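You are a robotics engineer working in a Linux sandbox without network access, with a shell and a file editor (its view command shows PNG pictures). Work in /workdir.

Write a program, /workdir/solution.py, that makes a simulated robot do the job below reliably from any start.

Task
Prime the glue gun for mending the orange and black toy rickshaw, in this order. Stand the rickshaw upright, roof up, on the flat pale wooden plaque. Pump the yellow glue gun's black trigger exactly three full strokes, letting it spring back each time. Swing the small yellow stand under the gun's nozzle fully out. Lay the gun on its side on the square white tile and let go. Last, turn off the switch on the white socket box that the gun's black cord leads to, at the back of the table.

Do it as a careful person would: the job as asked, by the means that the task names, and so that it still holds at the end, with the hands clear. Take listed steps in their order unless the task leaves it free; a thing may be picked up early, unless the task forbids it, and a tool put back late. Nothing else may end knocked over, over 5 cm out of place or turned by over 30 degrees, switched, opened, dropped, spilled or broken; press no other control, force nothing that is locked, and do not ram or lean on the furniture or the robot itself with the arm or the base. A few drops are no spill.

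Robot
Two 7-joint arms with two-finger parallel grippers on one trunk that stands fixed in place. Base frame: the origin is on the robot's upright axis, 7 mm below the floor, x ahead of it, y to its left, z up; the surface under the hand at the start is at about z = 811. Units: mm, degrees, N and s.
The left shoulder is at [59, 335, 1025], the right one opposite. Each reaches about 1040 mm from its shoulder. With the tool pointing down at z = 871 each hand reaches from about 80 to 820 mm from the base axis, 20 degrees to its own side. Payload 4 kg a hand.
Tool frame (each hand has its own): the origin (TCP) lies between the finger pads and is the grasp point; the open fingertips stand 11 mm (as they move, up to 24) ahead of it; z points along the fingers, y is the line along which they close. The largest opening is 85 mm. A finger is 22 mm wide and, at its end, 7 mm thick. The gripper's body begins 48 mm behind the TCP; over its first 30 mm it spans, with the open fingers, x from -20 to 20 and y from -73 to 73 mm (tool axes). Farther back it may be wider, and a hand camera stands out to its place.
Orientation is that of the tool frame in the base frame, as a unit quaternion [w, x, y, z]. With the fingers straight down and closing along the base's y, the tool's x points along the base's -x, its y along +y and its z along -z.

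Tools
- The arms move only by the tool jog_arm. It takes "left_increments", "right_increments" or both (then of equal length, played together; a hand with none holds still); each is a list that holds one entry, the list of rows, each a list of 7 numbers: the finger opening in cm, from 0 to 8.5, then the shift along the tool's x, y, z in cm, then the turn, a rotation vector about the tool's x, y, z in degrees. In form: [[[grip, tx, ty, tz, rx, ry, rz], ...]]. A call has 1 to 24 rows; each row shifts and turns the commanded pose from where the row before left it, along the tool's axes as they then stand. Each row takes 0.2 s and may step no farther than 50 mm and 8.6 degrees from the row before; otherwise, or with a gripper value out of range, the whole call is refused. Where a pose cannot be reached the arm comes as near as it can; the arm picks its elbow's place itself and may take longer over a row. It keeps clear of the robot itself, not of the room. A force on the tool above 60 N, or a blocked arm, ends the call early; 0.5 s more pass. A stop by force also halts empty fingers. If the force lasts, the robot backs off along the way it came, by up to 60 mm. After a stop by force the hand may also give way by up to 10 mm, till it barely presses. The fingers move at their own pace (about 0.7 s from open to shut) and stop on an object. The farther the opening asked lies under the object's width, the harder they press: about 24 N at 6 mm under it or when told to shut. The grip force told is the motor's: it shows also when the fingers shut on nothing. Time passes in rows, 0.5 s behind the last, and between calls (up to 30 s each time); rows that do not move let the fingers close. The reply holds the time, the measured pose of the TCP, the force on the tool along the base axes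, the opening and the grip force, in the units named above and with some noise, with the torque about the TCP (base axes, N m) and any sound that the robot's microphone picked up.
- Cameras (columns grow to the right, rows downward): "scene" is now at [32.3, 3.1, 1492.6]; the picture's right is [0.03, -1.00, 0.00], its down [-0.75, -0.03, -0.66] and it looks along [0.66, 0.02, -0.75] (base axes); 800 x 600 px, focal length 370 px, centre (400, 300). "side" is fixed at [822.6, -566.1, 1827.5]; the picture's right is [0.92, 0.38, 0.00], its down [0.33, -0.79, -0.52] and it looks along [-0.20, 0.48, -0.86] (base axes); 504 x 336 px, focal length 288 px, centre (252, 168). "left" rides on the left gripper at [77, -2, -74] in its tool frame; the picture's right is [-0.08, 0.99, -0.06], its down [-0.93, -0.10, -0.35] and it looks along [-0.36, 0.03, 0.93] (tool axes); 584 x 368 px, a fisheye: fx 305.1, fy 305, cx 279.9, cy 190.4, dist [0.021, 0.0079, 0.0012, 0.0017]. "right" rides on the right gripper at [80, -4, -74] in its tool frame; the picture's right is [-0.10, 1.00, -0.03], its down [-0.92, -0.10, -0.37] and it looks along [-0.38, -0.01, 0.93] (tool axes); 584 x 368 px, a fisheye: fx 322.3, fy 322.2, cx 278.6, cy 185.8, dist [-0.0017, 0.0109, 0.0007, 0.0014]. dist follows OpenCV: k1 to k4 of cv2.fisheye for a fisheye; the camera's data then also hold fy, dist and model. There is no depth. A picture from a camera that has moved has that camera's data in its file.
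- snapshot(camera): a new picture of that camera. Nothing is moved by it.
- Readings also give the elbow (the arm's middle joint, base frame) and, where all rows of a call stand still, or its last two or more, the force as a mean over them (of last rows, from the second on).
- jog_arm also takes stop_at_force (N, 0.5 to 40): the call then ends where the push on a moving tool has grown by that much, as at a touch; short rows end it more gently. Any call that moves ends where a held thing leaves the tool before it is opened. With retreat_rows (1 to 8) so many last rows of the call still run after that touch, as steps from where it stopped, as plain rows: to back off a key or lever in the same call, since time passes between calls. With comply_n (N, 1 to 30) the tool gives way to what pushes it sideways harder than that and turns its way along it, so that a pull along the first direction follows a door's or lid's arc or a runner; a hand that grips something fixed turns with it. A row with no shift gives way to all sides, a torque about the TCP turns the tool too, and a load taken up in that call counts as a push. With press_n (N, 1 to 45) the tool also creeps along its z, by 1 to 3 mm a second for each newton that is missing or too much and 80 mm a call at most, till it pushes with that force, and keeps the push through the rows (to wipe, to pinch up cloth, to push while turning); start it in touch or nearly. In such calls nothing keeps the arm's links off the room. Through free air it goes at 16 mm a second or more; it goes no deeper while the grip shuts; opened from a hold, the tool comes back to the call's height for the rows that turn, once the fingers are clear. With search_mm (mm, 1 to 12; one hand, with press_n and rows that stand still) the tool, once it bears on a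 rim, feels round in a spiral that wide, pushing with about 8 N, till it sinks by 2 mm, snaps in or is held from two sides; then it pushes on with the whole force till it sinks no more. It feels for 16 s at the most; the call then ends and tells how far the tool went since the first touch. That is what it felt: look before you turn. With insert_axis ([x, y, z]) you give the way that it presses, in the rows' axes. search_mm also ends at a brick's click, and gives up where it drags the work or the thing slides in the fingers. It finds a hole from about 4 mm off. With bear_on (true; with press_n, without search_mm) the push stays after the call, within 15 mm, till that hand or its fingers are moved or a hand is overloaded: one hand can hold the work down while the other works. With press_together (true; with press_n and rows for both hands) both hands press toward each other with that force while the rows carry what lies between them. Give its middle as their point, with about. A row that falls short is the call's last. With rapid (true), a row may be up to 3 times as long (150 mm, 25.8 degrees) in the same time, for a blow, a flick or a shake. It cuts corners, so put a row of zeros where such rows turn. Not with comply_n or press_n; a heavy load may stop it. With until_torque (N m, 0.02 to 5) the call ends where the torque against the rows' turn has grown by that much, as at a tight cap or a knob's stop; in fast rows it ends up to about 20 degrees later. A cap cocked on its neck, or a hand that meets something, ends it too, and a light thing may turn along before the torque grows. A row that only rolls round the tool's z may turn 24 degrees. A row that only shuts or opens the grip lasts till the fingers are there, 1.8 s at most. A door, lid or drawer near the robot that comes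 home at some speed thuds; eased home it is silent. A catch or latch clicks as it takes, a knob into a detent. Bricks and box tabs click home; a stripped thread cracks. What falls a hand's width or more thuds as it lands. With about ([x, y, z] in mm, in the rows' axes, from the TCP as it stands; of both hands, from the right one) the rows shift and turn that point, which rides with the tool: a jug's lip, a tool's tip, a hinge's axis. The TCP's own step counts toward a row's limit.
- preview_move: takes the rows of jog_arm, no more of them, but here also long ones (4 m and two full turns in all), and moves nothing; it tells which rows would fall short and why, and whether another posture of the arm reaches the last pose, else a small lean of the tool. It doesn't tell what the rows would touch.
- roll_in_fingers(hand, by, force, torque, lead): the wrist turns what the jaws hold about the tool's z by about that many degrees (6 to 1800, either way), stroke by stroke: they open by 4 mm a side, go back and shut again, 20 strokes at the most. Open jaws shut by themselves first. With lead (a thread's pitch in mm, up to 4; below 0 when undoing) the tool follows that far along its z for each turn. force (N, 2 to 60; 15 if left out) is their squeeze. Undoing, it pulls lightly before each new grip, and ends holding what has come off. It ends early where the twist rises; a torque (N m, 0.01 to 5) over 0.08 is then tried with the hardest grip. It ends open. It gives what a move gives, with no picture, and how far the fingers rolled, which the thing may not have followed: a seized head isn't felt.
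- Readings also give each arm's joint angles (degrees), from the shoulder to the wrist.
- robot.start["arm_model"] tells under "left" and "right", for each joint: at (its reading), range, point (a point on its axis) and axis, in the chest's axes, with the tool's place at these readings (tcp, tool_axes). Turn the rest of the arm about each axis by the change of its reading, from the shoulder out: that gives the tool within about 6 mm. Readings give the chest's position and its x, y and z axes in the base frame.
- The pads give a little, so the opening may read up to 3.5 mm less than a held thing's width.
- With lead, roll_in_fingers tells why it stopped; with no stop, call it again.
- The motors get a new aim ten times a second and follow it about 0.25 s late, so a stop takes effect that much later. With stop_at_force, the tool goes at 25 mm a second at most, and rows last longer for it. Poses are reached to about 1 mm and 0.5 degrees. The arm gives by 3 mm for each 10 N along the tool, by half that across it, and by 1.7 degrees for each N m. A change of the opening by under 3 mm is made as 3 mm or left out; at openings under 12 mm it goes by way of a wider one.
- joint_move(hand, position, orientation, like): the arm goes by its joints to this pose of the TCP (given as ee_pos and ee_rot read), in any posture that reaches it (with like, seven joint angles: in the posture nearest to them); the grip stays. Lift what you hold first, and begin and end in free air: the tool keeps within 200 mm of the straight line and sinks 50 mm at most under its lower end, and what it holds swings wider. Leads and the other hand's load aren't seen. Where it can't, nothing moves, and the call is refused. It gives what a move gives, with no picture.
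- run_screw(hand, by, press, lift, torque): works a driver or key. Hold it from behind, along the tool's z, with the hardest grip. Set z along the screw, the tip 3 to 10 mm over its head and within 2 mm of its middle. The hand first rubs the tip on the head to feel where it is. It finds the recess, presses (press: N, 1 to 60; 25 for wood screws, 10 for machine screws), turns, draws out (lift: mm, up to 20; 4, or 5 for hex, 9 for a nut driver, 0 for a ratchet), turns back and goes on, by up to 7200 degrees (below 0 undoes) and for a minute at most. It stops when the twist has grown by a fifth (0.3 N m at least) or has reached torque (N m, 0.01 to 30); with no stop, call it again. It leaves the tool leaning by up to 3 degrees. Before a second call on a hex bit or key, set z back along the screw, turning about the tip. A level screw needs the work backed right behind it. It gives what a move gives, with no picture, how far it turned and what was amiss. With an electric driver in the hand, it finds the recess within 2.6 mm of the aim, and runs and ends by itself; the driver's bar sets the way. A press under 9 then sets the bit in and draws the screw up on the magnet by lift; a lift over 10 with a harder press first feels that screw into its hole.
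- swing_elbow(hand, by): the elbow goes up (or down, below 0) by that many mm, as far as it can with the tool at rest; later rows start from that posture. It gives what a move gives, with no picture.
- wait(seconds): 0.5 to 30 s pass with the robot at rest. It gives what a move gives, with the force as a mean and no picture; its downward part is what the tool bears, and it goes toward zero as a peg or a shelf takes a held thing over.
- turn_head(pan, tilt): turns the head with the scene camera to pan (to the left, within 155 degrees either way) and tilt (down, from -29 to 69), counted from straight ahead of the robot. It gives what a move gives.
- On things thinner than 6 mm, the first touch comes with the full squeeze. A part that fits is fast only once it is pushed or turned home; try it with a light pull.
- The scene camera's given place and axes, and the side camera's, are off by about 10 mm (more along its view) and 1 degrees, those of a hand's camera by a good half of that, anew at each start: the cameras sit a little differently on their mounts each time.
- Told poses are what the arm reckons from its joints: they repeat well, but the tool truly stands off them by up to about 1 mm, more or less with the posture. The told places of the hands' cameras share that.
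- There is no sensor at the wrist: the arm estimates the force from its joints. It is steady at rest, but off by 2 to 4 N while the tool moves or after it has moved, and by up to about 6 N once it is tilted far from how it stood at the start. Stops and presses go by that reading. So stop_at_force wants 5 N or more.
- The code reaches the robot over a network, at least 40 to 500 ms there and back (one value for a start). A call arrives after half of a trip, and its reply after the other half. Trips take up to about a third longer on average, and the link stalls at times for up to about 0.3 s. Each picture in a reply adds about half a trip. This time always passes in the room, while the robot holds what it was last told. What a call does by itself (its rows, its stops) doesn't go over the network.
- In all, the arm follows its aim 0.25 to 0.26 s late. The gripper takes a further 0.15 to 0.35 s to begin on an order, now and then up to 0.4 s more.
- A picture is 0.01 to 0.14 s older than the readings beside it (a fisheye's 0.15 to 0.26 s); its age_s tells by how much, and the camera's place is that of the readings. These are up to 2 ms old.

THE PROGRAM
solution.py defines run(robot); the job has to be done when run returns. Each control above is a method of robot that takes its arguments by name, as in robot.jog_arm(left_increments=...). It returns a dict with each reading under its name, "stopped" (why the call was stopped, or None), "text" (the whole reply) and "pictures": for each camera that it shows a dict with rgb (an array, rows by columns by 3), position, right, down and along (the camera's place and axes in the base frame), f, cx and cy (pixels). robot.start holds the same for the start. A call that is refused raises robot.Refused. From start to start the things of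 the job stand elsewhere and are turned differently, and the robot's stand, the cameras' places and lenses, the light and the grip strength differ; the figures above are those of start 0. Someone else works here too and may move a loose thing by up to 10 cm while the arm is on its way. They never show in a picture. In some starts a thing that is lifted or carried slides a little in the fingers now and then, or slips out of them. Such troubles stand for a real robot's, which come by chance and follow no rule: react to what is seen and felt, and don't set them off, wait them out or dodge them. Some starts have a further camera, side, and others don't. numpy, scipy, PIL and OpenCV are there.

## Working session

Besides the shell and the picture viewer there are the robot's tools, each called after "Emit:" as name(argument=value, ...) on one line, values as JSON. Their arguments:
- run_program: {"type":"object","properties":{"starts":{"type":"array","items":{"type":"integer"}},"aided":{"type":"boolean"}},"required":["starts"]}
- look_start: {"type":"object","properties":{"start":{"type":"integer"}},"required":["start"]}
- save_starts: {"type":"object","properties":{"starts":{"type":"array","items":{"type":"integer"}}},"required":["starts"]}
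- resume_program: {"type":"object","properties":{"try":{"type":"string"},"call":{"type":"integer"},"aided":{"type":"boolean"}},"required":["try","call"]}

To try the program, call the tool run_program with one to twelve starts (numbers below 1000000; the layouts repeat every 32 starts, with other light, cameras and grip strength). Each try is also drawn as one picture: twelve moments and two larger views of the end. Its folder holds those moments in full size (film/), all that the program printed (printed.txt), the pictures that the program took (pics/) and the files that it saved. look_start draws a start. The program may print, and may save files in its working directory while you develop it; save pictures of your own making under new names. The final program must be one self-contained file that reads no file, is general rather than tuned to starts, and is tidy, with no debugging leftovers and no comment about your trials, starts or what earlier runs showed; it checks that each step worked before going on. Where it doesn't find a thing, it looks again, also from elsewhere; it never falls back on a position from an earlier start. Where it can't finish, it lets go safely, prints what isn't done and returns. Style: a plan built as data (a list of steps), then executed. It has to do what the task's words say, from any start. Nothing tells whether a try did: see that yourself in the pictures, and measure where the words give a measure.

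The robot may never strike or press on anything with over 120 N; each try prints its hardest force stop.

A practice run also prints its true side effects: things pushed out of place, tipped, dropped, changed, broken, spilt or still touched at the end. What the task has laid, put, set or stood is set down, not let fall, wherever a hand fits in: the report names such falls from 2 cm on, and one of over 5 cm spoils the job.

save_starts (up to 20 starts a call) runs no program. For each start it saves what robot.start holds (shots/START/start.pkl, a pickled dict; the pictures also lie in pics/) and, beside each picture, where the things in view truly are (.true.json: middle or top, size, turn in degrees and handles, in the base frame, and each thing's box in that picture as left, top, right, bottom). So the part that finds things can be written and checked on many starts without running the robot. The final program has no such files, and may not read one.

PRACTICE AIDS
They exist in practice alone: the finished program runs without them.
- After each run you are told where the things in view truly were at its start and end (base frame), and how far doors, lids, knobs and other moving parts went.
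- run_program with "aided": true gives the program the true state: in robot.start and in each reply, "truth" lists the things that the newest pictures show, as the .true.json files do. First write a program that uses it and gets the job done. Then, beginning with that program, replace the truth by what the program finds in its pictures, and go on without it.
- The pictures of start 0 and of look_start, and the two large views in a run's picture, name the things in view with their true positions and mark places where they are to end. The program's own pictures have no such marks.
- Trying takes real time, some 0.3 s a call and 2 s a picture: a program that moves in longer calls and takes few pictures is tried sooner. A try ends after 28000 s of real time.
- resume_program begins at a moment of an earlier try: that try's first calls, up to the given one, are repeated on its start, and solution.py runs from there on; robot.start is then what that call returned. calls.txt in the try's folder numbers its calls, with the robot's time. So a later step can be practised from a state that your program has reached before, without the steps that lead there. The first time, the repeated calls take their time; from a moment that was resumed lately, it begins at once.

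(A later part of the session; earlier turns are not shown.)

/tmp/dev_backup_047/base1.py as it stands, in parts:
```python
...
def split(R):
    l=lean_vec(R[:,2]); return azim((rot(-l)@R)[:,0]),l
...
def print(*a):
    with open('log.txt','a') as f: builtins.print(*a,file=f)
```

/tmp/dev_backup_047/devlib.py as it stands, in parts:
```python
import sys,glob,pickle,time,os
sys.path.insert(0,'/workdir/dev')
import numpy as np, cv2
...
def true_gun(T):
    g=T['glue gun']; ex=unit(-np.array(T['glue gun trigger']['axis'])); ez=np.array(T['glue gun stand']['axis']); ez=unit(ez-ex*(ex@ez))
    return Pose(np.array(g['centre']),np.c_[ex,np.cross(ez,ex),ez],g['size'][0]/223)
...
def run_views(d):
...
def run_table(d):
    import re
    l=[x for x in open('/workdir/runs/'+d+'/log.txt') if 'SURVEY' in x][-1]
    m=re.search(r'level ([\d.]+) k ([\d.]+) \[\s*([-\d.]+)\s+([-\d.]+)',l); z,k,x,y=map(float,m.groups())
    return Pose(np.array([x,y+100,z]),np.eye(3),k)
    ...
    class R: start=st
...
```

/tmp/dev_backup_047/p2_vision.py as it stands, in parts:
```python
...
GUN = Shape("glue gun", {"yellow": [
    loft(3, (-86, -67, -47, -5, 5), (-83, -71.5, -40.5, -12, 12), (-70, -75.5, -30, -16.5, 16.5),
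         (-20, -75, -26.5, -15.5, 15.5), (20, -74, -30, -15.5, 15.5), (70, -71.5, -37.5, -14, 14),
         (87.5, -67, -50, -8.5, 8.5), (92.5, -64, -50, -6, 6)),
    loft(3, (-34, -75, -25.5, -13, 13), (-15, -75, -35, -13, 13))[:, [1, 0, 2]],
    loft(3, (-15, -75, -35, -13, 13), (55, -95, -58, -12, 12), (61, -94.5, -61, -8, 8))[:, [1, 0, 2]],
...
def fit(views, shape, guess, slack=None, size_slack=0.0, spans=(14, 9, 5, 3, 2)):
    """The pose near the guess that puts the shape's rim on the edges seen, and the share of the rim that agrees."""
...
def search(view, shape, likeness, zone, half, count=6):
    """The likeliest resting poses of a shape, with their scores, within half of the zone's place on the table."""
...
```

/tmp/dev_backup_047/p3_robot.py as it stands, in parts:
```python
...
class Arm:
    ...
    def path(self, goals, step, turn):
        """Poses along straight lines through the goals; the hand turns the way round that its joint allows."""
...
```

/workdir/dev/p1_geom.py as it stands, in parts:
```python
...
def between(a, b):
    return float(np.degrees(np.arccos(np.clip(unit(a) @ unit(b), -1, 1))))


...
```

View /tmp/a.png

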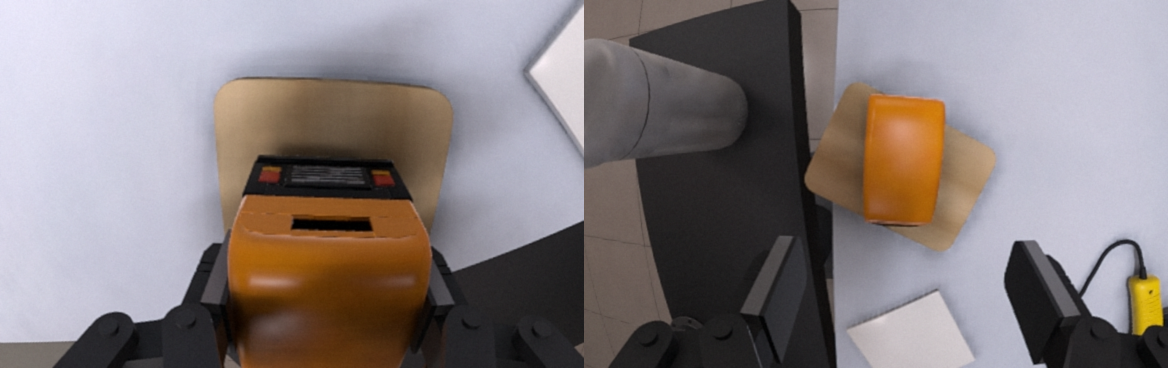

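```bash
cd /workdir && python3 - <<'E'
import re,glob
out=[]
for d in sorted(glob.glob('runs/04[0-6]_start*')):
    L=open(d+'/log.txt').read().split('\n')
    for a,b in zip(L,L[1:]):
        if 'FOLLOW rickshaw' in a and 'FOLLOW plaque' in b:
            out.append(float(re.search(r'tilt ([\d.]+)',a).group(1))); break
print('held toy tilt',sorted(out))
E
cat > /tmp/held.py <<'E'
import sys; sys.path.insert(0,'/workdir/dev')
from devlib import *
for d in sorted(glob.glob('/workdir/runs/04[346]_start*')):
    d=os.path.basename(d); V=run_views(d); k=run_table(d).k
    for i in range(20,len(V)-2):
        if [v.camera for v in V[i:i+3]]==['left','scene','right'] and 'glue gun stand' in V[i].truth:
            G=replace(true_gun(V[i+2].truth),k=k); o=[]
            for vs in (V[i:i+2],V[i:i+3]):
                p,a=fit(vs,GUN,G,slack=(8,8)); o.append(f'{a:.2f} {p.p-G.p} tilt {between(p.R[:,2],G.R[:,2]):.1f}')
            print(d,' | '.join(o))
E
python3 /tmp/held.py
```

```text
held toy tilt [3.4, 3.9, 4.0, 4.3, 4.3, 4.5, 4.6, 4.6, 4.8, 5.0, 5.2, 5.2, 5.3, 5.4, 5.5, 5.5, 5.7, 5.8, 6.0, 6.0, 6.1, 6.1, 6.4, 6.6, 6.8, 7.2, 7.6, 7.7, 8.4, 8.7, 9.1, 10.6, 11.7]
043_start130 0.99 [-2.   0.3  0.3] tilt 1.2 | 0.90 [-2.1  0.5 -0.5] tilt 1.0
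043_start130 0.99 [-1.5  0.7  1.4] tilt 0.8 | 0.91 [-1.3  0.7 -0.2] tilt 1.0
043_start133 0.89 [ 1.4  0.7 -2.2] tilt 6.4 | 0.78 [-0.1  0.4  1.4] tilt 9.1
043_start133 0.98 [-0.4  0.8  1.6] tilt 1.8 | 0.85 [-0.7  0.6  0.3] tilt 0.2
043_start136 0.98 [-0.1  0.9  3.4] tilt 1.9 | 0.84 [ 0.   0.1 -0.8] tilt 0.4
044_start131 0.95 [-1.3  0.2  0.4] tilt 0.8 | 0.86 [-1.   0.5 -0.1] tilt 0.7
044_start138 0.95 [ 0.6  1.5 -0.4] tilt 2.1 | 0.83 [ 0.3  1.3 -0.8] tilt 0.2
044_start138 0.95 [ 0.7  3.2 -0.8] tilt 2.5 | 0.86 [ 0.4  2.9 -0.3] tilt 1.3
044_start138 0.94 [-0.   2.   0.4] tilt 2.5 | 0.83 [0.  2.  0.4] tilt 1.1
044_start142 0.95 [0.1 1.2 1. ] tilt 1.2 | 0.82 [0.6 2.6 1.7] tilt 4.5
044_start149 0.92 [-0.4  0.2  1. ] tilt 1.2 | 0.83 [-0.1  0.5  0.3] tilt 1.3
046_start161 0.94 [-1.3  0.5 -2. ] tilt 3.4 | 0.92 [-1.   1.1 -1.2] tilt 0.9
046_start163 0.91 [-0.1  0.9 -1.8] tilt 3.7 | 0.82 [-0.1  1.5  0.2] tilt 0.6
046_start163 0.96 [-0.8 -0.7 -0.4] tilt 2.7 | 0.83 [-1.3 -0.2  0.9] tilt 0.5
046_start164 0.95 [-1.2 -0.3  2.3] tilt 1.4 | 0.88 [-0.7 -0.1  1.9] tilt 1.3
046_start164 0.95 [ 0.2 -0.4 -0.3] tilt 2.6 | 0.85 [-0.9  0.1  1.4] tilt 0.7
046_start173 0.94 [-0.5  0.4  0.1] tilt 1.7 | 0.82 [ 0.2  0.9 -0.5] tilt 0.2
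046_start173 0.97 [-0.8 -0.2  0.4] tilt 1.3 | 0.83 [-0.7 -0.3 -0.5] tilt 1.0
```

```bash
cd /workdir; wc -l dev/p*.py; cat dev/build.py; cat dev/ed.py
```

```text
  272 dev/p1_geom.py
  355 dev/p2_vision.py
  236 dev/p3_robot.py
  639 dev/p4_job.py
    8 dev/pics.py
 1510 total
import glob,sys
final='final' in sys.argv
src=''.join(open(f).read() for f in sorted(glob.glob('/workdir/dev/p[0-9]_*.py')))
if final: src=''.join(l for l in src.splitlines(True) if not l.rstrip().endswith('# DEV'))
else:
    src+=open('/workdir/dev/devnotes.py').read()
    for extra in sys.argv[1:]: src+='\n'+open(extra).read()
compile(src,'solution.py','exec')
open('/workdir/solution.py','w').write(src); print('built','final' if final else 'dev',len(src.splitlines()),'lines')
def sub(p,old,new):
    p='/workdir/dev/'+{'1':'p1_geom.py','2':'p2_vision.py','3':'p3_robot.py','4':'p4_job.py'}.get(str(p),str(p))
    s=open(p).read(); assert s.count(old)==1,(p,old,s.count(old)); open(p,'w').write(s.replace(old,new))
def span(p,a,b,new):
    p='/workdir/dev/'+{'1':'p1_geom.py','2':'p2_vision.py','3':'p3_robot.py','4':'p4_job.py'}.get(str(p),str(p))
    s=open(p).read(); i=s.index(a); j=s.index(b,i+1); open(p,'w').write(s[:i]+new+s[j:])
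```

```bash
cd /workdir; sed -n 1,420p dev/p4_job.py
```

```text
# ---------------------------------------------------------------- where the hands go

HOVER = 130          # the hand looks from this far before it goes in
CLEARANCE = 14       # of a carried thing over what it is to be set on
TRIGGER_SPAN = 76.5  # from the back of the handle to the front of the released trigger
TRIGGER_TRAVEL = 15
GUN_MIDDLE = np.array([-9, -15, -16])  # of the side on which the gun lies
HELD_YAW = -85       # of the held gun: the nozzle points to the free hand
BRACED_YAW = -60     # of the gun when one hand squeezes it and the other holds its barrel
LAID_TURN = -120     # of the gun from its saucer to the tile: the cord then passes under the handle, not the barrel
LEVEL_ENTRY = ((-125, 65, 0), (-35, 5, 0))  # the gun's way to the tile, nozzle first past the fingers that hold the tile
HIGH_ENTRY = ((0, 0, 80),)                  # the same from above, which takes the cord over the tile's edge


def rickshaw_grasps(toy):
    """Across the hood, leaning along the toy as far as the reach asks for."""
    for heading, pitch, swivel, roll in product((0, 180), range(0, 61, 5), (0, -12, 12), (0, -8, 8)):
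        along = 10 if heading and pitch > 25 else -22
        axes = rot_z(swivel) @ toy.R @ rot([roll, 0, 0]) @ tool_axes(heading, pitch, heading)
        yield pitch / 10 + abs(swivel) / 3 + abs(roll) / 2 + heading / 180, Pose(toy.at([along, 0, 16]), axes)


def rickshaw_pushes(toy, way):
    """A corner of the shut fingers low against the rickshaw's front, swinging that about the rear axle toward the way."""
    side = np.sign(wrap(toy.yaw - way))
    axes = tool_axes(way + 90 * side, 55, way)
    axle, front = toy.at([[-28, 0, 0], [36, 22 * side, -14]])
    return [Pose(axle + rot_z(turn) @ (front - axle) - axes @ [-11, 0, fingertip(0)], axes)
            for turn in np.linspace(0, np.clip(0.7 * wrap(way - toy.yaw), -60, 60), 20)]


def fallen_grasps(toy):
    """By the roof and the floor of a rickshaw that lies on its side."""
    for heading, pitch in product((0, 180), range(0, 51, 10)):
        yield pitch / 5, Pose(toy.at([0, 1, 15]), toy.R @ tool_axes(heading, pitch, heading))


def barrel_grasps(gun):
    for pitch in range(-21, 46, 3):
        yield abs(pitch), Pose(gun.at([18, -52, 12]), gun.R @ tool_axes(0, pitch, 0))


def barrel_brace(gun):
    """Across the barrel behind the folded stand, leaning away from the hand at the trigger."""
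    return Pose(gun.at([39, -53, 11]), gun.R @ tool_axes(0, 22, 180))


def handle_grasps(gun):
    for heading, pitch in product((-73, 107), (0, 10, -10, 20, -20, 30)):
        yield abs(pitch), Pose(gun.at([-61.5, 6, 0]), gun.R @ tool_axes(heading, pitch, -73)).backed(14 + abs(pitch) / 8)


def trigger_grasps(gun):
    """One finger behind the handle and one in front of the trigger."""
    for cost, axes in enumerate((gun.R, rot_z(gun.yaw))):
        yield cost, Pose(gun.at([-39, -14, 0]), axes @ tool_axes(-90)).backed(8)


def stand_push(gun, angle):
    """Shut fingers against the end of the stand when it points at that angle, leaning away from the other hand."""
    tips = gun.at(STAND_PIVOT) + gun.R @ rot_z(angle) @ [21 * gun.k + 11, -11, -8]
    return Pose(tips, gun.R @ tool_axes(angle, 20, 180)).backed(fingertip(0))


def tile_holds(gun, tile):
    """The lower edge of the shut fingers on the tile, between the barrel and the handle of the gun that is to lie there."""
    spot = tile.at([0, 0, TILE.rest]) + 36 * tile.k * toward(gun.yaw + 45)
    for side in (45, 60, 30, 75):
        axes = tool_axes(gun.yaw + side, 36, gun.yaw + side + 180)
        yield abs(side - 45) / 10, Pose(spot - axes @ [11, 0, fingertip(0)], axes)


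def rocker_pushes(socket):
    """The lower edge of the shut fingers on the OFF end of the rocker."""
    for lean in range(40, 62, 3):
        axes = tool_axes(socket.yaw, lean, socket.yaw)
        yield lean, Pose(socket.at([-13.5, 0, 5.5]) - axes @ [-11, 0, fingertip(0)], axes)


def righting_goals(toy, way):
    """Poses of a fallen rickshaw from which it settles on its wheels, best with the hand pointing along the way."""
    for turn in range(-105, 106, 15):
        yield abs(turn) / 45, Pose(toy.p + 30 * UP, rot_z(way - 90 + turn) @ rot([62, 0, 0]), toy.k)


def rickshaw_goals(plaque):
    """Poses of the rickshaw a little above the middle of the plaque, best along its length."""
    top = plaque.at([0, 0, PLAQUE.rest]) + CLEARANCE * UP
    for turn in range(0, 360, 15):
        yield abs(wrap(turn, 180)) / 15, RICKSHAW.resting(top, plaque.yaw + turn, top[2], plaque.k)


def gun_goals(tile, yaw):
    top = tile.at([0, 0, TILE.rest]) + CLEARANCE * UP
    for turn in (0, -5, 5, 10):
        yield abs(turn), gun_over(top, yaw + turn, tile.k)


def gun_over(point, yaw, k):
    """The gun lying level with the middle of its lower side at the point."""
    return Pose(point - k * rot_z(yaw) @ GUN_MIDDLE, rot_z(yaw), k)


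def gun_gap(gun, point):
    return np.linalg.norm(gun.at(np.concatenate(GUN.layers["yellow"])) - point, axis=1).min()


def tilt(pose):
    return between(pose.R[:, 2], UP)


def same_place(shape, a, b, tolerance):
    return max(apart(a.p, b.p), abs(wrap(a.yaw - b.yaw, shape.period))) < tolerance


def turn_between(a, b):
    return length(rotvec(a.R.T @ b.R))


# ---------------------------------------------------------------- the job

class Job:
    def __init__(self, robot):
        self.body = Body(robot)
        self.hand, self.helper = self.body.left, self.body.right
        self.table = None    # a place on the table top, with the size factor of the things
        self.home = None     # the pose of the gun on its saucer
        self.bench = None    # a free place on the table, behind the gun's saucer
        self.places = {}     # where each thing was last known to be
        self.held = None     # the thing in the hand
        self.held_width = 0
        self.refuge = None   # a pose of the held thing from which it can safely be set down
        self.strokes = 0
        self.gun_set_down = False

    # -------- seeing

    def survey(self):
        """Find the gun, then measure the cameras and the table from views around it."""
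        for overview in self.body.overviews():
            zones = (Pose(np.array([700.0, 50.0, 780.0]), np.eye(3), k) for k in (0.95, 0.83, 1.08))
            gun = next(filter(None, (locate([overview], GUN, zone, 550, 0.08) for zone in zones)), None)
            if gun:
                break
        require(gun, "the glue gun is not in sight")
        middle = overview.eye + (gun.at([0, 100, -GUN.rest]) - overview.eye) * 0.93 / gun.k
        self.body.headroom = middle[2] + 170
        views, anchors = [overview], []
        for arm in self.body.arms:
            views += [arm.view(middle + [0, 50 * side, 0], 310 if side else 280, 75 * side, 15 if side else 35)
                      for side in (arm.sign, 0, -arm.sign)]
            anchors += finger_anchor(views[-3:], arm.pose)
            arm.park()
        level = calibrate(views, middle, anchors)
        self.body.headroom = level + 170
        zone = Pose(at_height(middle, level), np.eye(3), 0.93 * (overview.eye[2] - level) / (overview.eye[2] - middle[2]))
        gun = require(locate(views, GUN, zone, 300, 0.05), "the views of the glue gun do not agree")
        self.table = replace(zone, k=gun.k)
        self.places[GUN] = self.home = gun
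        spots = [at_height(gun.at([-back, -side, 0]), level) for back, side in product(range(128, 400, 5), (25, 40, 55))]
        self.bench = next((spot for spot in spots if apart(spot, self.hand.shoulder) < STRETCH - 40
                           and apart(spot, self.helper.shoulder) < STRETCH + 50), spots[-1])
        note("SURVEY guess", middle[2], "level", level, "k", gun.k, off_truth(GUN, gun), self.body.mounts)  # DEV

    def supports_in_sight(self):
        return all(self.seek(shape) for shape in (TILE, PLAQUE))

    def top_of(self, shape):
        return self.places[shape].at([0, 0, shape.rest])[2]

    def zone(self, point):
        return replace(self.table, p=at_height(point, self.table.p[2]))

    def sightings(self, shape):
        """Where a thing seems to be: as seen from the head, then from the hands all over the table."""
        for view in self.body.overviews():
            yield locate([view], shape, self.table, 750)
        spots = [self.bench + offset for offset in ([-130, -80, 0], [0, 350, 0], [330, -450, 0], [-130, 200, 0], [330, 400, 0])]
        for spot in ([self.places[shape].p] if shape in self.places else []) + spots:
            with suppress(Trouble):
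                yield locate([self.body.arm_for(spot).view(spot, 450)], shape, self.zone(spot), 350)

    def seek(self, shape):
        """Search the whole table for a thing, and make sure of it from close by."""
        for guess in filter(None, self.sightings(shape)):
            with suppress(Trouble):
                view = self.body.arm_for(guess.p).view(guess.p, 330, lean=40 if shape is SOCKET else 15)
                self.places[shape] = require(locate([view], shape, self.zone(guess.p), 220), "it is something else")
                note("SEEK", shape.name, off_truth(shape, self.places[shape]))  # DEV
                return self.places[shape]
        raise Trouble(f"the {shape.name} is not in sight")

    def follow(self, shape, views, under=None):
        """Find a thing again in new views, at or near its last place; None if it is not there."""
        if under:
            views = [copy(view) for view in views]
            for view in views:
                view.hide([self.places[under].at(part) for parts in under.layers.values() for part in parts])
        last = self.places[shape]
        pose, agreement = fit(views, shape, last, slack=(8, 8) if shape is self.held else None)
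        note("FOLLOW", shape.name, agreement, off_truth(shape, pose))  # DEV
        if agreement < shape.sure:
            unmoved = agreement > 0.75 * shape.sure and same_place(shape, pose, last, 8)
            pose = locate(views, shape, self.zone(last.p), 260) or (pose if unmoved else None)
            note("  ->", pose and off_truth(shape, pose))  # DEV
        if pose:
            self.places[shape] = pose
        return pose

    def glance(self):
        return [self.hand.look(), self.body.overview()]

    # -------- handling

    def grasp_for(self, shape, grasps, goals=()):
        """The easiest grasp of a thing with which the hand also gets it to one of the goals."""
        pose = self.places[shape]
        grasp = self.hand.easiest(grasps(pose), lambda grasp: not goals or any(
            self.hand.reaches(grasp.carried(pose, goal).shifted(-2 * CLEARANCE * UP)) for _, goal in goals))
        return require(grasp, f"the {shape.name} is out of reach")

    def reach_for(self, shape, grasps, opening, goals=()):
        """Bring the open fingers round a thing, following it if it is moved meanwhile."""
        for _ in range(6):
            self.helper.park()
            aim = self.grasp_for(shape, grasps, goals)
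            self.hand.travel(self.hand.within_reach(aim.backed(HOVER)), opening)
            pose = self.follow(shape, self.glance())
            if not pose:
                self.seek(shape)
                continue
            grasp = self.grasp_for(shape, grasps, goals)
            if length(grasp.p - aim.p) > 25 or turn_between(aim, grasp) > 20:
                continue
            self.hand.move(grasp.backed(50), step=25)
            if not self.stayed(shape, 9):
                continue
            if not same_place(shape, pose, self.places[shape], 3):
                grasp = grasp.carried(pose, self.places[shape])
                self.hand.move(grasp.backed(50))
            self.hand.feel(grasp, 9)
            if length(self.hand.pose.p - grasp.p) < 4:
                return
            self.hand.back_off(60)
        raise Trouble(f"the fingers did not get round the {shape.name}")

    def stayed(self, shape, tolerance):
        """Look at a thing again from closer by. Returns whether it is still about where it was."""
        last, now = self.places[shape], self.follow(shape, [self.hand.look()])
        return now is not None and same_place(shape, now, last, tolerance)

    def pick_up(self, shape, grasps, width, lift, goals=()):
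        width *= self.table.k
        self.reach_for(shape, grasps, width + 22, list(goals))
        self.hand.set_grip(width - 16, 3)
        self.held, self.held_width, self.refuge = shape, width, self.places[shape].shifted(lift * UP)
        require(abs(self.hand.width - width) < 9, f"the fingers missed the {shape.name}")
        self.carry(self.refuge)

    def hand_for(self, goal):
        """The hand's pose that puts the held thing at the goal."""
        return self.hand.pose.carried(self.places[self.held], goal)

    def easiest_goal(self, goals):
        pose = self.places[self.held]
        hand = self.hand.easiest((cost + turn_between(pose, goal) / 45, self.hand_for(goal)) for cost, goal in goals)
        return hand and pose.carried(self.hand.pose, hand)

    def carry(self, *goals):
        start = self.hand.pose
        try:
            self.hand.move(*[self.hand_for(goal) for goal in goals], step=18, turn=6)
        finally:
            self.places[self.held] = self.places[self.held].carried(start, self.hand.pose)
        require(self.has_hold(), f"the {self.held.name} slipped out of the fingers")

    def has_hold(self):
        return self.held is not None and self.hand.width > self.held_width - 12

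    def see_held(self, views):
        require(self.has_hold(), f"the {self.held.name} slipped out of the fingers")
        return require(self.follow(self.held, views), f"the {self.held.name} is not seen in the hand")

    def lower(self, level):
        """Lower the held thing till it bears on what is at that level."""
        start = self.hand.pose
        drop = self.held.lowest(self.places[self.held]) - level
        if self.has_hold() and not self.hand.feel(start.shifted(-max(0, drop - 6) * UP), 8):
            self.hand.feel(start.shifted(-(drop + 4) * UP), 6, step=1.2)
        self.places[self.held] = self.places[self.held].carried(start, self.hand.pose)

    def unhand(self, helped=False):
        """Open the fingers and leave; a hand that has helped close by leaves first."""
        self.held = None
        self.hand.set_grip(self.held_width + 20)
        if helped:
            self.helper.back_off(HOVER)
        self.hand.back_off(HOVER)

    def bring_to(self, support, goals_on, lookout=lambda goal: goal, more_views=list):
        """Carry the held thing up to a support, following that if it has been moved. Returns its goal on the support.

        If the support is gone or out of reach, the thing goes back down.
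        """
        goal = self.easiest_goal(goals_on(self.places[support]))
        for _ in range(4):
            if not goal:
                break
            pose, aim = self.places[self.held], lookout(goal)
            self.carry(replace(pose, p=at_height(pose.p, max(pose.p[2], aim.p[2]))), aim)
            views = self.glance()
            self.see_held(views)
            base = self.follow(support, more_views() + views, under=self.held)
            goal = base and self.easiest_goal(goals_on(base))
            if goal and length(lookout(goal).p - aim.p) < 20:
                return goal
            self.helper.park()
        self.put_back()
        self.seek(support)
        raise Trouble(f"the {support.name} was not where the hand could get to it")

    def put_back(self):
        """Set the held thing down in a safe place, and see where it is now, also if it has slipped out."""
        shape = self.held
        if self.has_hold():
            with suppress(Trouble):
                self.carry(self.refuge)
        self.lower(self.table.p[2])
        self.unhand()
        if not self.follow(shape, self.glance()):
            self.seek(shape)

    def let_go(self):
        """Free both hands safely, whatever they were doing."""
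        for arm in (self.helper, self.hand):
            with suppress(Trouble):
                if arm is self.hand and self.held:
                    self.put_back()
                elif arm.pose.p[2] < self.body.headroom - 60:
                    arm.set_grip(arm.width + 24 if arm.width > 5 else arm.grip)
                    arm.back_off(80)
                if arm is self.helper:
                    arm.park()

    def rests_on(self, shape, support, middle, tolerance):
        """Whether the thing lies level with that place of it near the middle of the support."""
        views = self.glance()
        pose, base = self.follow(shape, views), self.follow(support, views, under=shape)
        return bool(pose and base) and tilt(pose) < 15 and apart(pose.at(middle), base.p) < tolerance * base.k

    # -------- the rickshaw

    def stand_rickshaw(self):
        shape = self.find_rickshaw()
        if shape in FALLEN_RICKSHAWS:
            self.right_rickshaw(shape)
        if not self.hand.easiest(rickshaw_grasps(self.places[RICKSHAW])):
            self.turn_rickshaw()
        self.pick_up(RICKSHAW, rickshaw_grasps, 52, 2 * PLAQUE.rest + CLEARANCE, rickshaw_goals(self.places[PLAQUE]))
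        self.carry(self.bring_to(PLAQUE, rickshaw_goals))
        self.lower(self.top_of(PLAQUE))
        self.unhand()

    def find_rickshaw(self):
        """Returns the shape in which the rickshaw is found: on its wheels, or on either side."""
        for shape in (RICKSHAW, *FALLEN_RICKSHAWS):
            with suppress(Trouble):
                self.seek(shape)
                return shape
        raise Trouble("the rickshaw is not in sight")

    def right_rickshaw(self, shape):
        toy = self.places[shape]
        goals = list(righting_goals(toy, azimuth(toy.p - self.hand.shoulder)))
        self.pick_up(shape, fallen_grasps, 60, 26, goals)
        self.carry(require(self.easiest_goal(goals), "the hand cannot turn the rickshaw upright"))
        self.lower(self.table.p[2])
        self.unhand()
        self.seek(RICKSHAW)

    def turn_rickshaw(self):
        """Swing the front of a far rickshaw away about its rear axle, so that a leaning hand can take it from behind."""
        toy = self.places[RICKSHAW]
        way = azimuth(toy.p - self.hand.shoulder)
        self.hand.travel(rickshaw_pushes(toy, way)[0].backed(HOVER), WIDE_OPEN)
        require(self.stayed(RICKSHAW, 15), "the rickshaw is no longer where it was")
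        pushes = rickshaw_pushes(self.places[RICKSHAW], way)
        self.hand.set_grip(0)
        self.hand.move(pushes[0].shifted(-20 * toward(way)), step=20)
        self.hand.play(pushes, stop_at_force=10)
        self.hand.back_off(HOVER)
        self.seek(RICKSHAW)

    def rickshaw_stands(self):
        return self.rests_on(RICKSHAW, PLAQUE, np.zeros(3), 22)

    # -------- the trigger

    def draw_back_gun(self):
        """Lay the gun flat with just its nozzle over the saucer, or nearer still if the trigger is out of reach there."""
        self.hand.park()
        goals = []
        for back, side in product(range(56, 300, 15), range(-40, 130, 20)):
            goal = GUN.resting(self.home.at([-back, side, 0]), self.home.yaw, self.table.p[2] + CLEARANCE, self.home.k)
            crowding = sum(max(0, 100 - gun_gap(goal, self.places[other].p)) for other in (TILE, PLAQUE))
            if abs(side) <= max(0, back - 90) and self.hand.easiest(trigger_grasps(goal.shifted(25 * goal.R[:, 0]))):
                goals.append((np.hypot(back, side) + 3 * crowding, goal))
        self.pick_up(GUN, barrel_grasps, 45, 14)
        goal = require(self.easiest_goal(goals), "there is no place for the glue gun within reach")
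        self.carry(goal.shifted(-self.home.local(goal.p)[1] * goal.R[:, 1]), goal)
        self.lower(self.table.p[2])
        self.unhand()

    def trigger_in_reach(self):
        gun = self.follow(GUN, self.glance())
        return bool(gun and tilt(gun) < 12 and self.hand.easiest(trigger_grasps(gun)))

    def pump_trigger(self):
```

```bash
cd /workdir; sed -n 420,640p dev/p4_job.py
```

```text
    def pump_trigger(self):
        opening = TRIGGER_SPAN * self.table.k + 9
        self.reach_for(GUN, trigger_grasps, opening)
        while self.strokes < 3:
            clicks, home = self.body.clicks, False
            try:
                home = self.squeeze() or self.pull_braced()
            finally:
                self.strokes += max(home, self.body.clicks - clicks)
            self.release(opening)
            require(home, "the trigger did not go all the way in")
        self.hand.back_off(HOVER)

    def travel_left(self):
        """How far the squeezed trigger still is from home."""
        return self.hand.width - (TRIGGER_SPAN - TRIGGER_TRAVEL) * self.table.k

    def squeeze(self):
        """Press the trigger with the grip alone, giving way so that the gun stays put. Returns whether it is surely home."""
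        rest = self.grasp_for(GUN, trigger_grasps)
        self.hand.move(rest)
        self.hand.set_grip(self.hand.width - self.travel_left() - 35, 1)
        for _ in range(2):
            self.hand.play([rest.shifted(7 * rest.R[:, 1]).backed(4)] * 16)
            if self.travel_left() < 1.2:
                break
        note("STROKE", self.strokes, self.travel_left(), self.hand.reading("grip_force"))  # DEV
        require(self.travel_left() > -8, "the fingers missed the trigger")
        return self.travel_left() < np.interp(self.hand.reading("grip_force"), (28, 32, 50), (1.2, 2.4, 4))

    def pull_braced(self):
        """For a trigger too stiff for the grip: the arm pulls on it as well, while the other hand holds the barrel."""
        gun, hand = self.places[GUN], self.hand.pose
        goals = [self.over_bench(yaw, 2) for yaw in (gun.yaw, BRACED_YAW)]
        near = barrel_brace(goals[-1]).backed(40)
        goals[-1] = goals[-1].carried(near, self.helper.within_reach(near))
        self.hand.move(*[hand.carried(gun, goal) for goal in goals], step=18, turn=6)
        self.places[GUN] = goals[-1]
        self.helper.travel(self.helper.within_reach(barrel_brace(goals[-1]).backed(110)), 67)
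        brace = barrel_brace(require(self.follow(GUN, [self.helper.look(), self.hand.look()]), "the glue gun is gone"))
        self.helper.move(brace.backed(40))
        require(not self.helper.feel(brace, 9), "the fingers met something beside the barrel")
        self.helper.set_grip(15, 3)
        way, gaps = self.hand.pose.R[:, 1], []

        def stays_home():
            gaps.append(self.travel_left())
            return sum(gap < 2.4 for gap in gaps) >= 3

        self.hand.press(self.hand.pose.shifted(8 * way), way, stays_home)
        self.helper.set_grip(67)
        self.helper.back_off(110)
        return min(gaps) < 4

    def release(self, opening):
        self.hand.move(self.grasp_for(GUN, trigger_grasps).backed(4), grip=opening)
        for _ in range(4):
            self.body.call("wait", seconds=1.0)
            view = self.hand.look()
            if trigger_is_out(view, require(self.follow(GUN, [view]), "the glue gun is gone from the fingers")):
                return
            self.hand.move(self.grasp_for(GUN, trigger_grasps).backed(4))
        raise Trouble("the trigger did not spring back")

    def trigger_pumped(self):
        return self.strokes == 3

    # -------- the stand

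    def hold_gun(self, goals):
        """Hold the gun by its handle, lying level over the bench, in a grasp that gets it to one of the goals."""
        if self.held and not self.easiest_goal(goals):
            self.put_back()
        if not self.held:
            self.pick_up(GUN, handle_grasps, 38, 22, goals)
            self.carry(self.over_bench(self.places[GUN].yaw), self.over_bench(HELD_YAW))
            self.refuge = self.places[GUN]

    def over_bench(self, yaw, height=24):
        return gun_over(self.bench + height * UP, yaw, self.table.k)

    def swing_stand(self):
        self.hold_gun([(0, self.over_bench(HELD_YAW))])
        angle = self.see_stand() - 28
        gun, clicks = self.places[GUN], self.body.clicks
        self.helper.move(stand_push(gun, angle).backed(35))
        require(not self.helper.feel(stand_push(gun, angle), 9), "the fingers met something beside the stand")
        for end in (STAND_OUT - 1, STAND_OUT + 5, STAND_OUT + 11):
            arc = [stand_push(gun, a) for a in np.linspace(angle, end, 2 + int((end - angle) / 5))]
            if self.helper.play(arc, stop_at_force=35) or self.body.clicks > clicks:
                break
            angle = end
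        eased = self.helper.pose.shifted(6 * self.helper.pose.R[:, 1])
        self.helper.move(eased, step=20)
        self.helper.back_off(110)

    def see_stand(self):
        self.helper.travel(stand_push(self.places[GUN], 35).backed(110), 0)
        view = self.helper.look()
        angle = stand_angle(view, self.see_held([view, self.hand.look()]))
        note("STAND", angle)  # DEV
        return require(angle, "the stand is not in sight")

    def stand_is_out(self):
        return self.see_stand() > STAND_OUT - 14

    # -------- the tile

    def lay_gun(self):
        if self.gun_lies():
            return
        self.gun_set_down = False
        goals_on = partial(gun_goals, yaw=self.home.yaw + LAID_TURN)
        self.hold_gun(list(goals_on(self.places[TILE])))
        goal = self.bring_to(TILE, goals_on, lambda goal: self.entry(goal)[0], self.views_of_tile)
        hold = self.tile_hold()
        self.helper.move(hold.backed(18), grip=0, step=25)
        self.helper.feel(hold.shifted(-5 * UP), 9, step=2)
        self.helper.play([self.helper.pose.shifted(-4 * UP)] * 2)
        self.carry(*self.entry(goal), goal)
        self.lower(self.top_of(TILE))
        self.gun_set_down = self.has_hold()
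        self.unhand(helped=True)

    def entry(self, goal):
        """The poses by which the gun comes to its goal: level, where the plaque and the arm's reach allow that."""
        level, high = ([goal.shifted(goal.R @ offset) for offset in way] for way in (LEVEL_ENTRY, HIGH_ENTRY))
        free = all(gun_gap(pose, self.places[PLAQUE].p) > 115 for pose in level)
        return level if free and self.hand.stretch(self.hand_for(level[0])) < STRETCH + 10 else high

    def tile_hold(self):
        """Where the free hand keeps the cord from pushing the tile away."""
        return require(self.helper.easiest(tile_holds(self.places[GUN], self.places[TILE])), "the tile is out of reach")

    def views_of_tile(self):
        self.helper.travel(self.helper.within_reach(self.tile_hold().backed(HOVER)), 50)
        return [self.helper.look()]

    def gun_lies(self):
        self.helper.park()
        return self.gun_set_down and self.rests_on(GUN, TILE, GUN_MIDDLE, 34)

    # -------- the switch

    def turn_off(self):
        arm = self.body.arm_for(self.seek(SOCKET).p)
        socket = self.see_socket(arm)
        push = require(arm.easiest(rocker_pushes(socket)), "the switch is out of reach")
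        arm.set_grip(0)
        arm.move(push.shifted(38 * UP).backed(20), push.shifted(17 * UP), step=20)
        clicks = self.body.clicks
        arm.press(push.shifted(-6 * UP), unit(socket.R @ [-0.06, 0, -1]), lambda: self.body.clicks > clicks)
        arm.move(push.shifted(38 * UP).backed(20))

    def see_socket(self, arm):
        views = [arm.look()]
        for distance in (260, 190):
            views.insert(0, arm.view(self.places[SOCKET].at([0, 30, 0]), distance, lean=40))
            socket, agreement = fit_switch(views[:2], self.places[SOCKET])
            note("SOCKET", agreement, off_truth(SOCKET, socket))  # DEV
            require(agreement > 0.55, "the switch is not where it seemed to be")
            self.places[SOCKET] = socket
        return socket

    def lamp_is_dark(self):
        socket = self.places[SOCKET]
        view = self.body.arm_for(socket.p).view(socket.at([0, 30, 0]), 220, lean=40)
        lit, dark = (fit_switch([view], socket, state)[1] for state in (True, False))
        note("LAMP", lit, dark)  # DEV
        return dark > max(lit, 0.4)


# ---------------------------------------------------------------- the plan

@dataclass
class Step:
    name: str
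    act: Callable
    check: Callable
    tries: int


PLAN = [
    Step("find the things on the table", Job.survey, Job.supports_in_sight, 2),
    Step("stand the rickshaw on the plaque", Job.stand_rickshaw, Job.rickshaw_stands, 6),
    Step("draw the glue gun back on its saucer", Job.draw_back_gun, Job.trigger_in_reach, 6),
    Step("pump the trigger three full strokes", Job.pump_trigger, Job.trigger_pumped, 5),
    Step("swing the stand fully out", Job.swing_stand, Job.stand_is_out, 6),
    Step("lay the glue gun on the tile", Job.lay_gun, Job.gun_lies, 6),
    Step("turn off the switch on the socket box", Job.turn_off, Job.lamp_is_dark, 4),
]


def carry_out(job, step):
    for _ in range(step.tries):
        note("=====", step.name)  # DEV
        try:
            step.act(job)
            if step.check(job):
                return True
            print(f"{step.name}: the check failed")
        except Trouble as trouble:
            print(f"{step.name}: {trouble}")
            note("TROUBLE", trouble)  # DEV
            job.let_go()
    return False


def run(robot):
    job = Job(robot)
    remaining = list(PLAN)
    try:
        while remaining and carry_out(job, remaining[0]):
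            remaining.pop(0)
    finally:
        job.let_go()
        for arm in job.body.arms:
            with suppress(Trouble):
                arm.park()
        print("Not done: " + "; ".join(step.name for step in remaining) if remaining else "All steps done.")
```

```bash
cd /workdir; cat dev/p3_robot.py
```

```text
# ---------------------------------------------------------------- the robot

HAND_LENGTH = 310  # from the wrist to the TCP
STRETCH = 715      # from the shoulder to the wrist, with the elbow still a little bent
FOLD = 295         # the same with the elbow nearly folded
GIVE = np.array([1.1, 1.1, 0.4])  # of a fingertip along the tool's axes, in mm to the newton
HARDEST_PUSH = 54  # in newtons
WIDE_OPEN = 85
PARKED = [-27, -13, 0, 102, 0, 82, 57]  # joint angles of either arm at rest, with the elbow up
FELL_SHORT = "fell short"
LENS = np.array([78, -3, -74])  # the hand camera in the tool frame
GAZE = unit([-0.3, 0, 0.95])    # a line of sight of that camera that passes well clear of the fingers


def tool_axes(heading, lean=0.0, way=0.0):
    """Fingers down with the camera toward the heading, then swung by the lean to point along the way."""
    return rot(np.cross(-UP, toward(way)) * lean) @ rot_z(heading) @ FINGERS_DOWN


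def heading_and_lean(axes):
    lean = unit(np.cross(-UP, axes[:, 2])) * between(-UP, axes[:, 2])
    return azimuth((rot(-lean) @ axes)[:, 0]), lean


def fingertip(opening):
    """How far the fingertips stand ahead of the TCP; they swing forward on their links as they close."""
    return np.sqrt(57.15 ** 2 - (opening / 2 - 4.9) ** 2) - 32.04


def finger_parts(opening):
    tip, half = fingertip(opening), opening / 2
    pad = np.concatenate([box((-13, 13), (half - 2, half + 9), [tip + 1]), box((-15, 15), (half - 2, half + 24), [tip - 45])])
    link = np.concatenate([box((-20, 20), (half - 4, half + 32), [tip - 40]), box((-22, 22), (0, max(45, half + 34)), [-70])])
    return [part * [1, side, 1] for part in (pad, link) for side in (1, -1)]


class Arm:
    def __init__(self, body, side):
        self.body = body
        self.side = side
        self.sign = 1 if side == "left" else -1
        self.shoulder = np.array([59.0, 335.0 * self.sign, 1025.0])
        self.grip = min(WIDE_OPEN, self.width)

    def reading(self, name):
        return np.array(self.body.readings[f"{self.side}_{name}"], float)

    @property
    def pose(self):
        return Pose(self.reading("ee_pos"), Rotation.from_quat(np.roll(self.reading("ee_rot"), -1)).as_matrix())

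    @property
    def width(self):
        return float(self.reading("width"))

    def stretch(self, pose):
        return length(pose.backed(HAND_LENGTH).p - self.shoulder)

    def within_reach(self, pose):
        """The pose, drawn toward the shoulder by as much as it lies out of reach."""
        return pose.shifted(-1.2 * max(0, self.stretch(pose) - STRETCH) * toward(azimuth(pose.p - self.shoulder)))

    def reaches(self, pose):
        return FOLD < self.stretch(pose) and self.stretch(pose.shifted(25 * UP)) < STRETCH and abs(self.twist(pose)) < 145

    def easiest(self, choices, suits=lambda pose: True):
        """Of choices (cost, hand pose), the cheapest pose that the arm reaches and that suits; or None."""
        ranked = sorted(choices, key=lambda choice: choice[0] + (self.twist(choice[1]) / 70) ** 2)
        return next((pose for _, pose in ranked if self.reaches(pose) and suits(pose)), None)

    def twist(self, pose):
        """How far the hand is turned from the middle of its range."""
        return wrap(heading_and_lean(pose.R)[0] - azimuth(pose.p - self.shoulder))

    def bulk(self):
        """Convex parts that enclose the palm, its camera and the arm."""
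        hand = self.pose
        joints = [hand.backed(150).p, hand.backed(HAND_LENGTH).p, self.reading("elbow"), self.shoulder]
        cube = box((-42, 42), (-42, 42), (-42, 42))
        return [hand.at(box((-36, 36), (-44, 44), (-150, -65))), hand.at(box((30, 102), (-28, 28), (-125, -68))),
                *(spot + cube for a, b in zip(joints, joints[1:]) for spot in np.linspace(a, b, 7))]

    def path(self, goals, step, turn):
        """Poses along straight lines through the goals; the hand turns the way round that its joint allows."""
        here = self.pose
        heading, lean = heading_and_lean(here.R)
        by_joint = azimuth(here.p - self.shoulder) - self.sign * self.reading("joint angles")[6]
        state = np.array([*here.p, by_joint + wrap(heading - by_joint), *lean])
        poses = []
        for goal in goals:
            heading, lean = heading_and_lean(goal.R)
            nearest = state[3] + wrap(heading - state[3])
            heading = nearest if abs(nearest - state[3]) < 15 else azimuth(goal.p - self.shoulder) + self.twist(goal)
            change = np.array([*goal.p, heading, *lean]) - state
            rows = int(max(length(change[:3]) / step, (abs(change[3]) + length(change[4:])) / turn)) + 1
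            for _ in range(rows):
                state = state + change / rows
                poses.append(Pose(state[:3], rot(state[4:]) @ rot_z(state[3]) @ FINGERS_DOWN))
        return poses

    def play(self, poses, grip=None, **options):
        """Go through the poses, one to a row. Returns why the arm stopped short, or None."""
        self.grip = float(np.clip(self.grip if grip is None else grip, 0, WIDE_OPEN))
        for first in range(0, len(poses), 24):
            part = poses[first:first + 24]
            rows = [[float(value) for value in (self.grip / 10, *(a.local(b.p) / 10), *rotvec(a.R.T @ b.R))]
                    for a, b in zip([self.pose, *part], part)]
            reply = self.body.call("jog_arm", **{f"{self.side}_increments": [rows]}, **options)
            stopped = reply["stopped"] or (FELL_SHORT if "out of reach" in reply["text"] else None)
            note_move(self, part[-1], stopped)  # DEV
            if stopped:
                return stopped
        return None

    def feel(self, goal, force, step=4):
        """Go toward the goal till the hand meets that force. Returns why it stopped short, or None."""
        return self.play(self.path([goal], step, 3), stop_at_force=force)

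    def press(self, spot, way, done):
        """Feel toward the spot, push harder and harder along the way till it is done, and draw back."""
        start, unloaded = self.pose, self.reading("ft_force")
        self.feel(spot, 6, step=2)
        gone = self.pose.p - start.p
        for force in range(8, HARDEST_PUSH, 4):
            if done():
                break
            here = self.pose
            shift = here.R @ (GIVE * ((force * way + self.reading("ft_force") - unloaded) @ here.R))
            shift *= min(1, 7 / length(shift))
            gone += shift
            if self.play([here.shifted(share * shift) for share in (0.5, 1, 1, 1)]):
                break
        self.play(self.path([self.pose.shifted(-gone)], 15, 5))

    def move(self, *goals, grip=None, step=40, turn=7):
        """Go through the goals. A hand that was pushing on something ends off its goal, and is then corrected."""
        for route, tolerance in ((goals, 3), (goals[-1:], 9)):
            poses = self.path(route, step, turn)
            stopped = self.play([*poses, poses[-1]], grip)
            require(stopped in (None, FELL_SHORT), f"the {self.side} hand stopped on its way: {stopped}")
            if length(self.pose.p - goals[-1].p) < tolerance:
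                return
        raise Trouble(f"the {self.side} hand {FELL_SHORT}")

    def set_grip(self, grip, rows=2):
        self.play([self.pose] * rows, grip)

    def travel(self, goal, grip=None):
        """Move to the goal; if it is far, then by a way above the things on the table."""
        here = self.pose
        far = apart(goal.p, here.p) > 50 or length(rotvec(here.R.T @ goal.R)) > 30
        lifted = [self.within_reach(replace(pose, p=at_height(pose.p, self.body.headroom)))
                  for pose in (here, goal) if far and pose.p[2] < self.body.headroom]
        self.move(*lifted, goal, grip=grip)

    def back_off(self, by):
        self.move(self.pose.backed(min(by, 45)), self.within_reach(self.pose.backed(by)), step=25)

    def park(self):
        """Take the hand out of the way, and unwind the arm if it has drifted into a twisted posture."""
        rest = Pose(np.array([300.0, 460.0 * self.sign, 1130.0]), tool_axes(-30 * self.sign, 10, 30 * self.sign))
        if length(rest.p - self.pose.p) < 20:
            return
        self.travel(rest, WIDE_OPEN)
        if abs(self.reading("joint angles") - PARKED).max() > 35:
            with suppress(Trouble):
                self.body.call("joint_move", hand=self.side, position=rest.p.tolist(), like=PARKED,
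                               orientation=np.roll(Rotation.from_matrix(rest.R).as_quat(), 1).tolist())
            note_move(self, rest, "unwound")  # DEV

    def look(self):
        return self.body.look(self.side)

    def view(self, target, distance, turn=0, lean=15):
        """Take the hand camera to that distance from the target and look at it."""
        way = azimuth(target - self.shoulder)
        for tilt in range(lean, 66, 3):
            axes = tool_axes(way + turn, tilt, way)
            pose = Pose(target - axes @ (LENS + distance * GAZE), axes)
            pose = pose.backed(max(0, (pose.p[2] - self.body.headroom + 30) / axes[2, 2]))
            if self.stretch(pose) < STRETCH - 20:
                self.travel(pose, WIDE_OPEN)
                return self.look()
        raise Trouble("that place is too far off to look at")


class Body:
    """The robot with its newest readings and what is known of its cameras."""

    def __init__(self, robot):
        self.robot = robot
        self.readings = dict(robot.start)
        self.left, self.right = self.arms = Arm(self, "left"), Arm(self, "right")
        self.mounts = {camera: np.zeros(6) for camera in ("scene", "left", "right")}
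        self.headroom = min(arm.pose.p[2] for arm in self.arms)
        self.pan = None
        self.clicks = 0

    def call(self, control, **arguments):
        try:
            reply = getattr(self.robot, control)(**arguments)
        except self.robot.Refused as refusal:
            raise Trouble(f"the robot refused {control}: {refusal}") from refusal
        self.readings.update(reply)
        self.clicks += reply["text"].partition("heard:")[2].count("click")
        note_reply(reply)  # DEV
        return reply

    def look(self, camera):
        """A new view, in which what the robot itself covers is marked as hidden."""
        view = View(camera, self.call("snapshot", camera=camera)["pictures"][camera], self.mounts[camera])
        for arm in self.arms:
            view.hide([arm.pose.at(part) for part in finger_parts(arm.width)] + (arm.bulk() if arm.side != camera else []))
        note_view(self, view)  # DEV
        return view

    def overview(self, pan=5):
        if pan != self.pan:
            self.call("turn_head", pan=pan, tilt=50)
            self.pan = pan
        return self.look("scene")

    def overviews(self):
        """Views of the table from the head, with the hands out of the way: ahead, then to each side."""
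        for pan in (5, -30, 30):
            for arm in self.arms:
                arm.park()
            yield self.overview(pan)

    def arm_for(self, point):
        """The arm that is nearer to the point; the other one makes room."""
        near, far = sorted(self.arms, key=lambda arm: length(point - arm.shoulder))
        far.park()
        return near
```

```bash
cd /workdir; diff -q dev/p4_job.py /tmp/dev_backup_047/p4_job.py; diff dev/p4_job.py /tmp/dev_backup_047/p4_job.py; for f in p1_geom p2_vision p3_robot; do diff dev/$f.py /tmp/dev_backup_047/$f.py; done; ls; ls runs 2>/dev/null | tail -5
```

```text
104a105,107
>     def part_way(self, goal, share):
>         return replace(self, p=self.p + share * (goal.p - self.p), R=self.R @ rot(share * rotvec(self.R.T @ goal.R)))
> 
dev
pics
runs
shots
solution.py
start0
047_start1011
047_start1012
047_start1016
047_start1017
048_start1017
```

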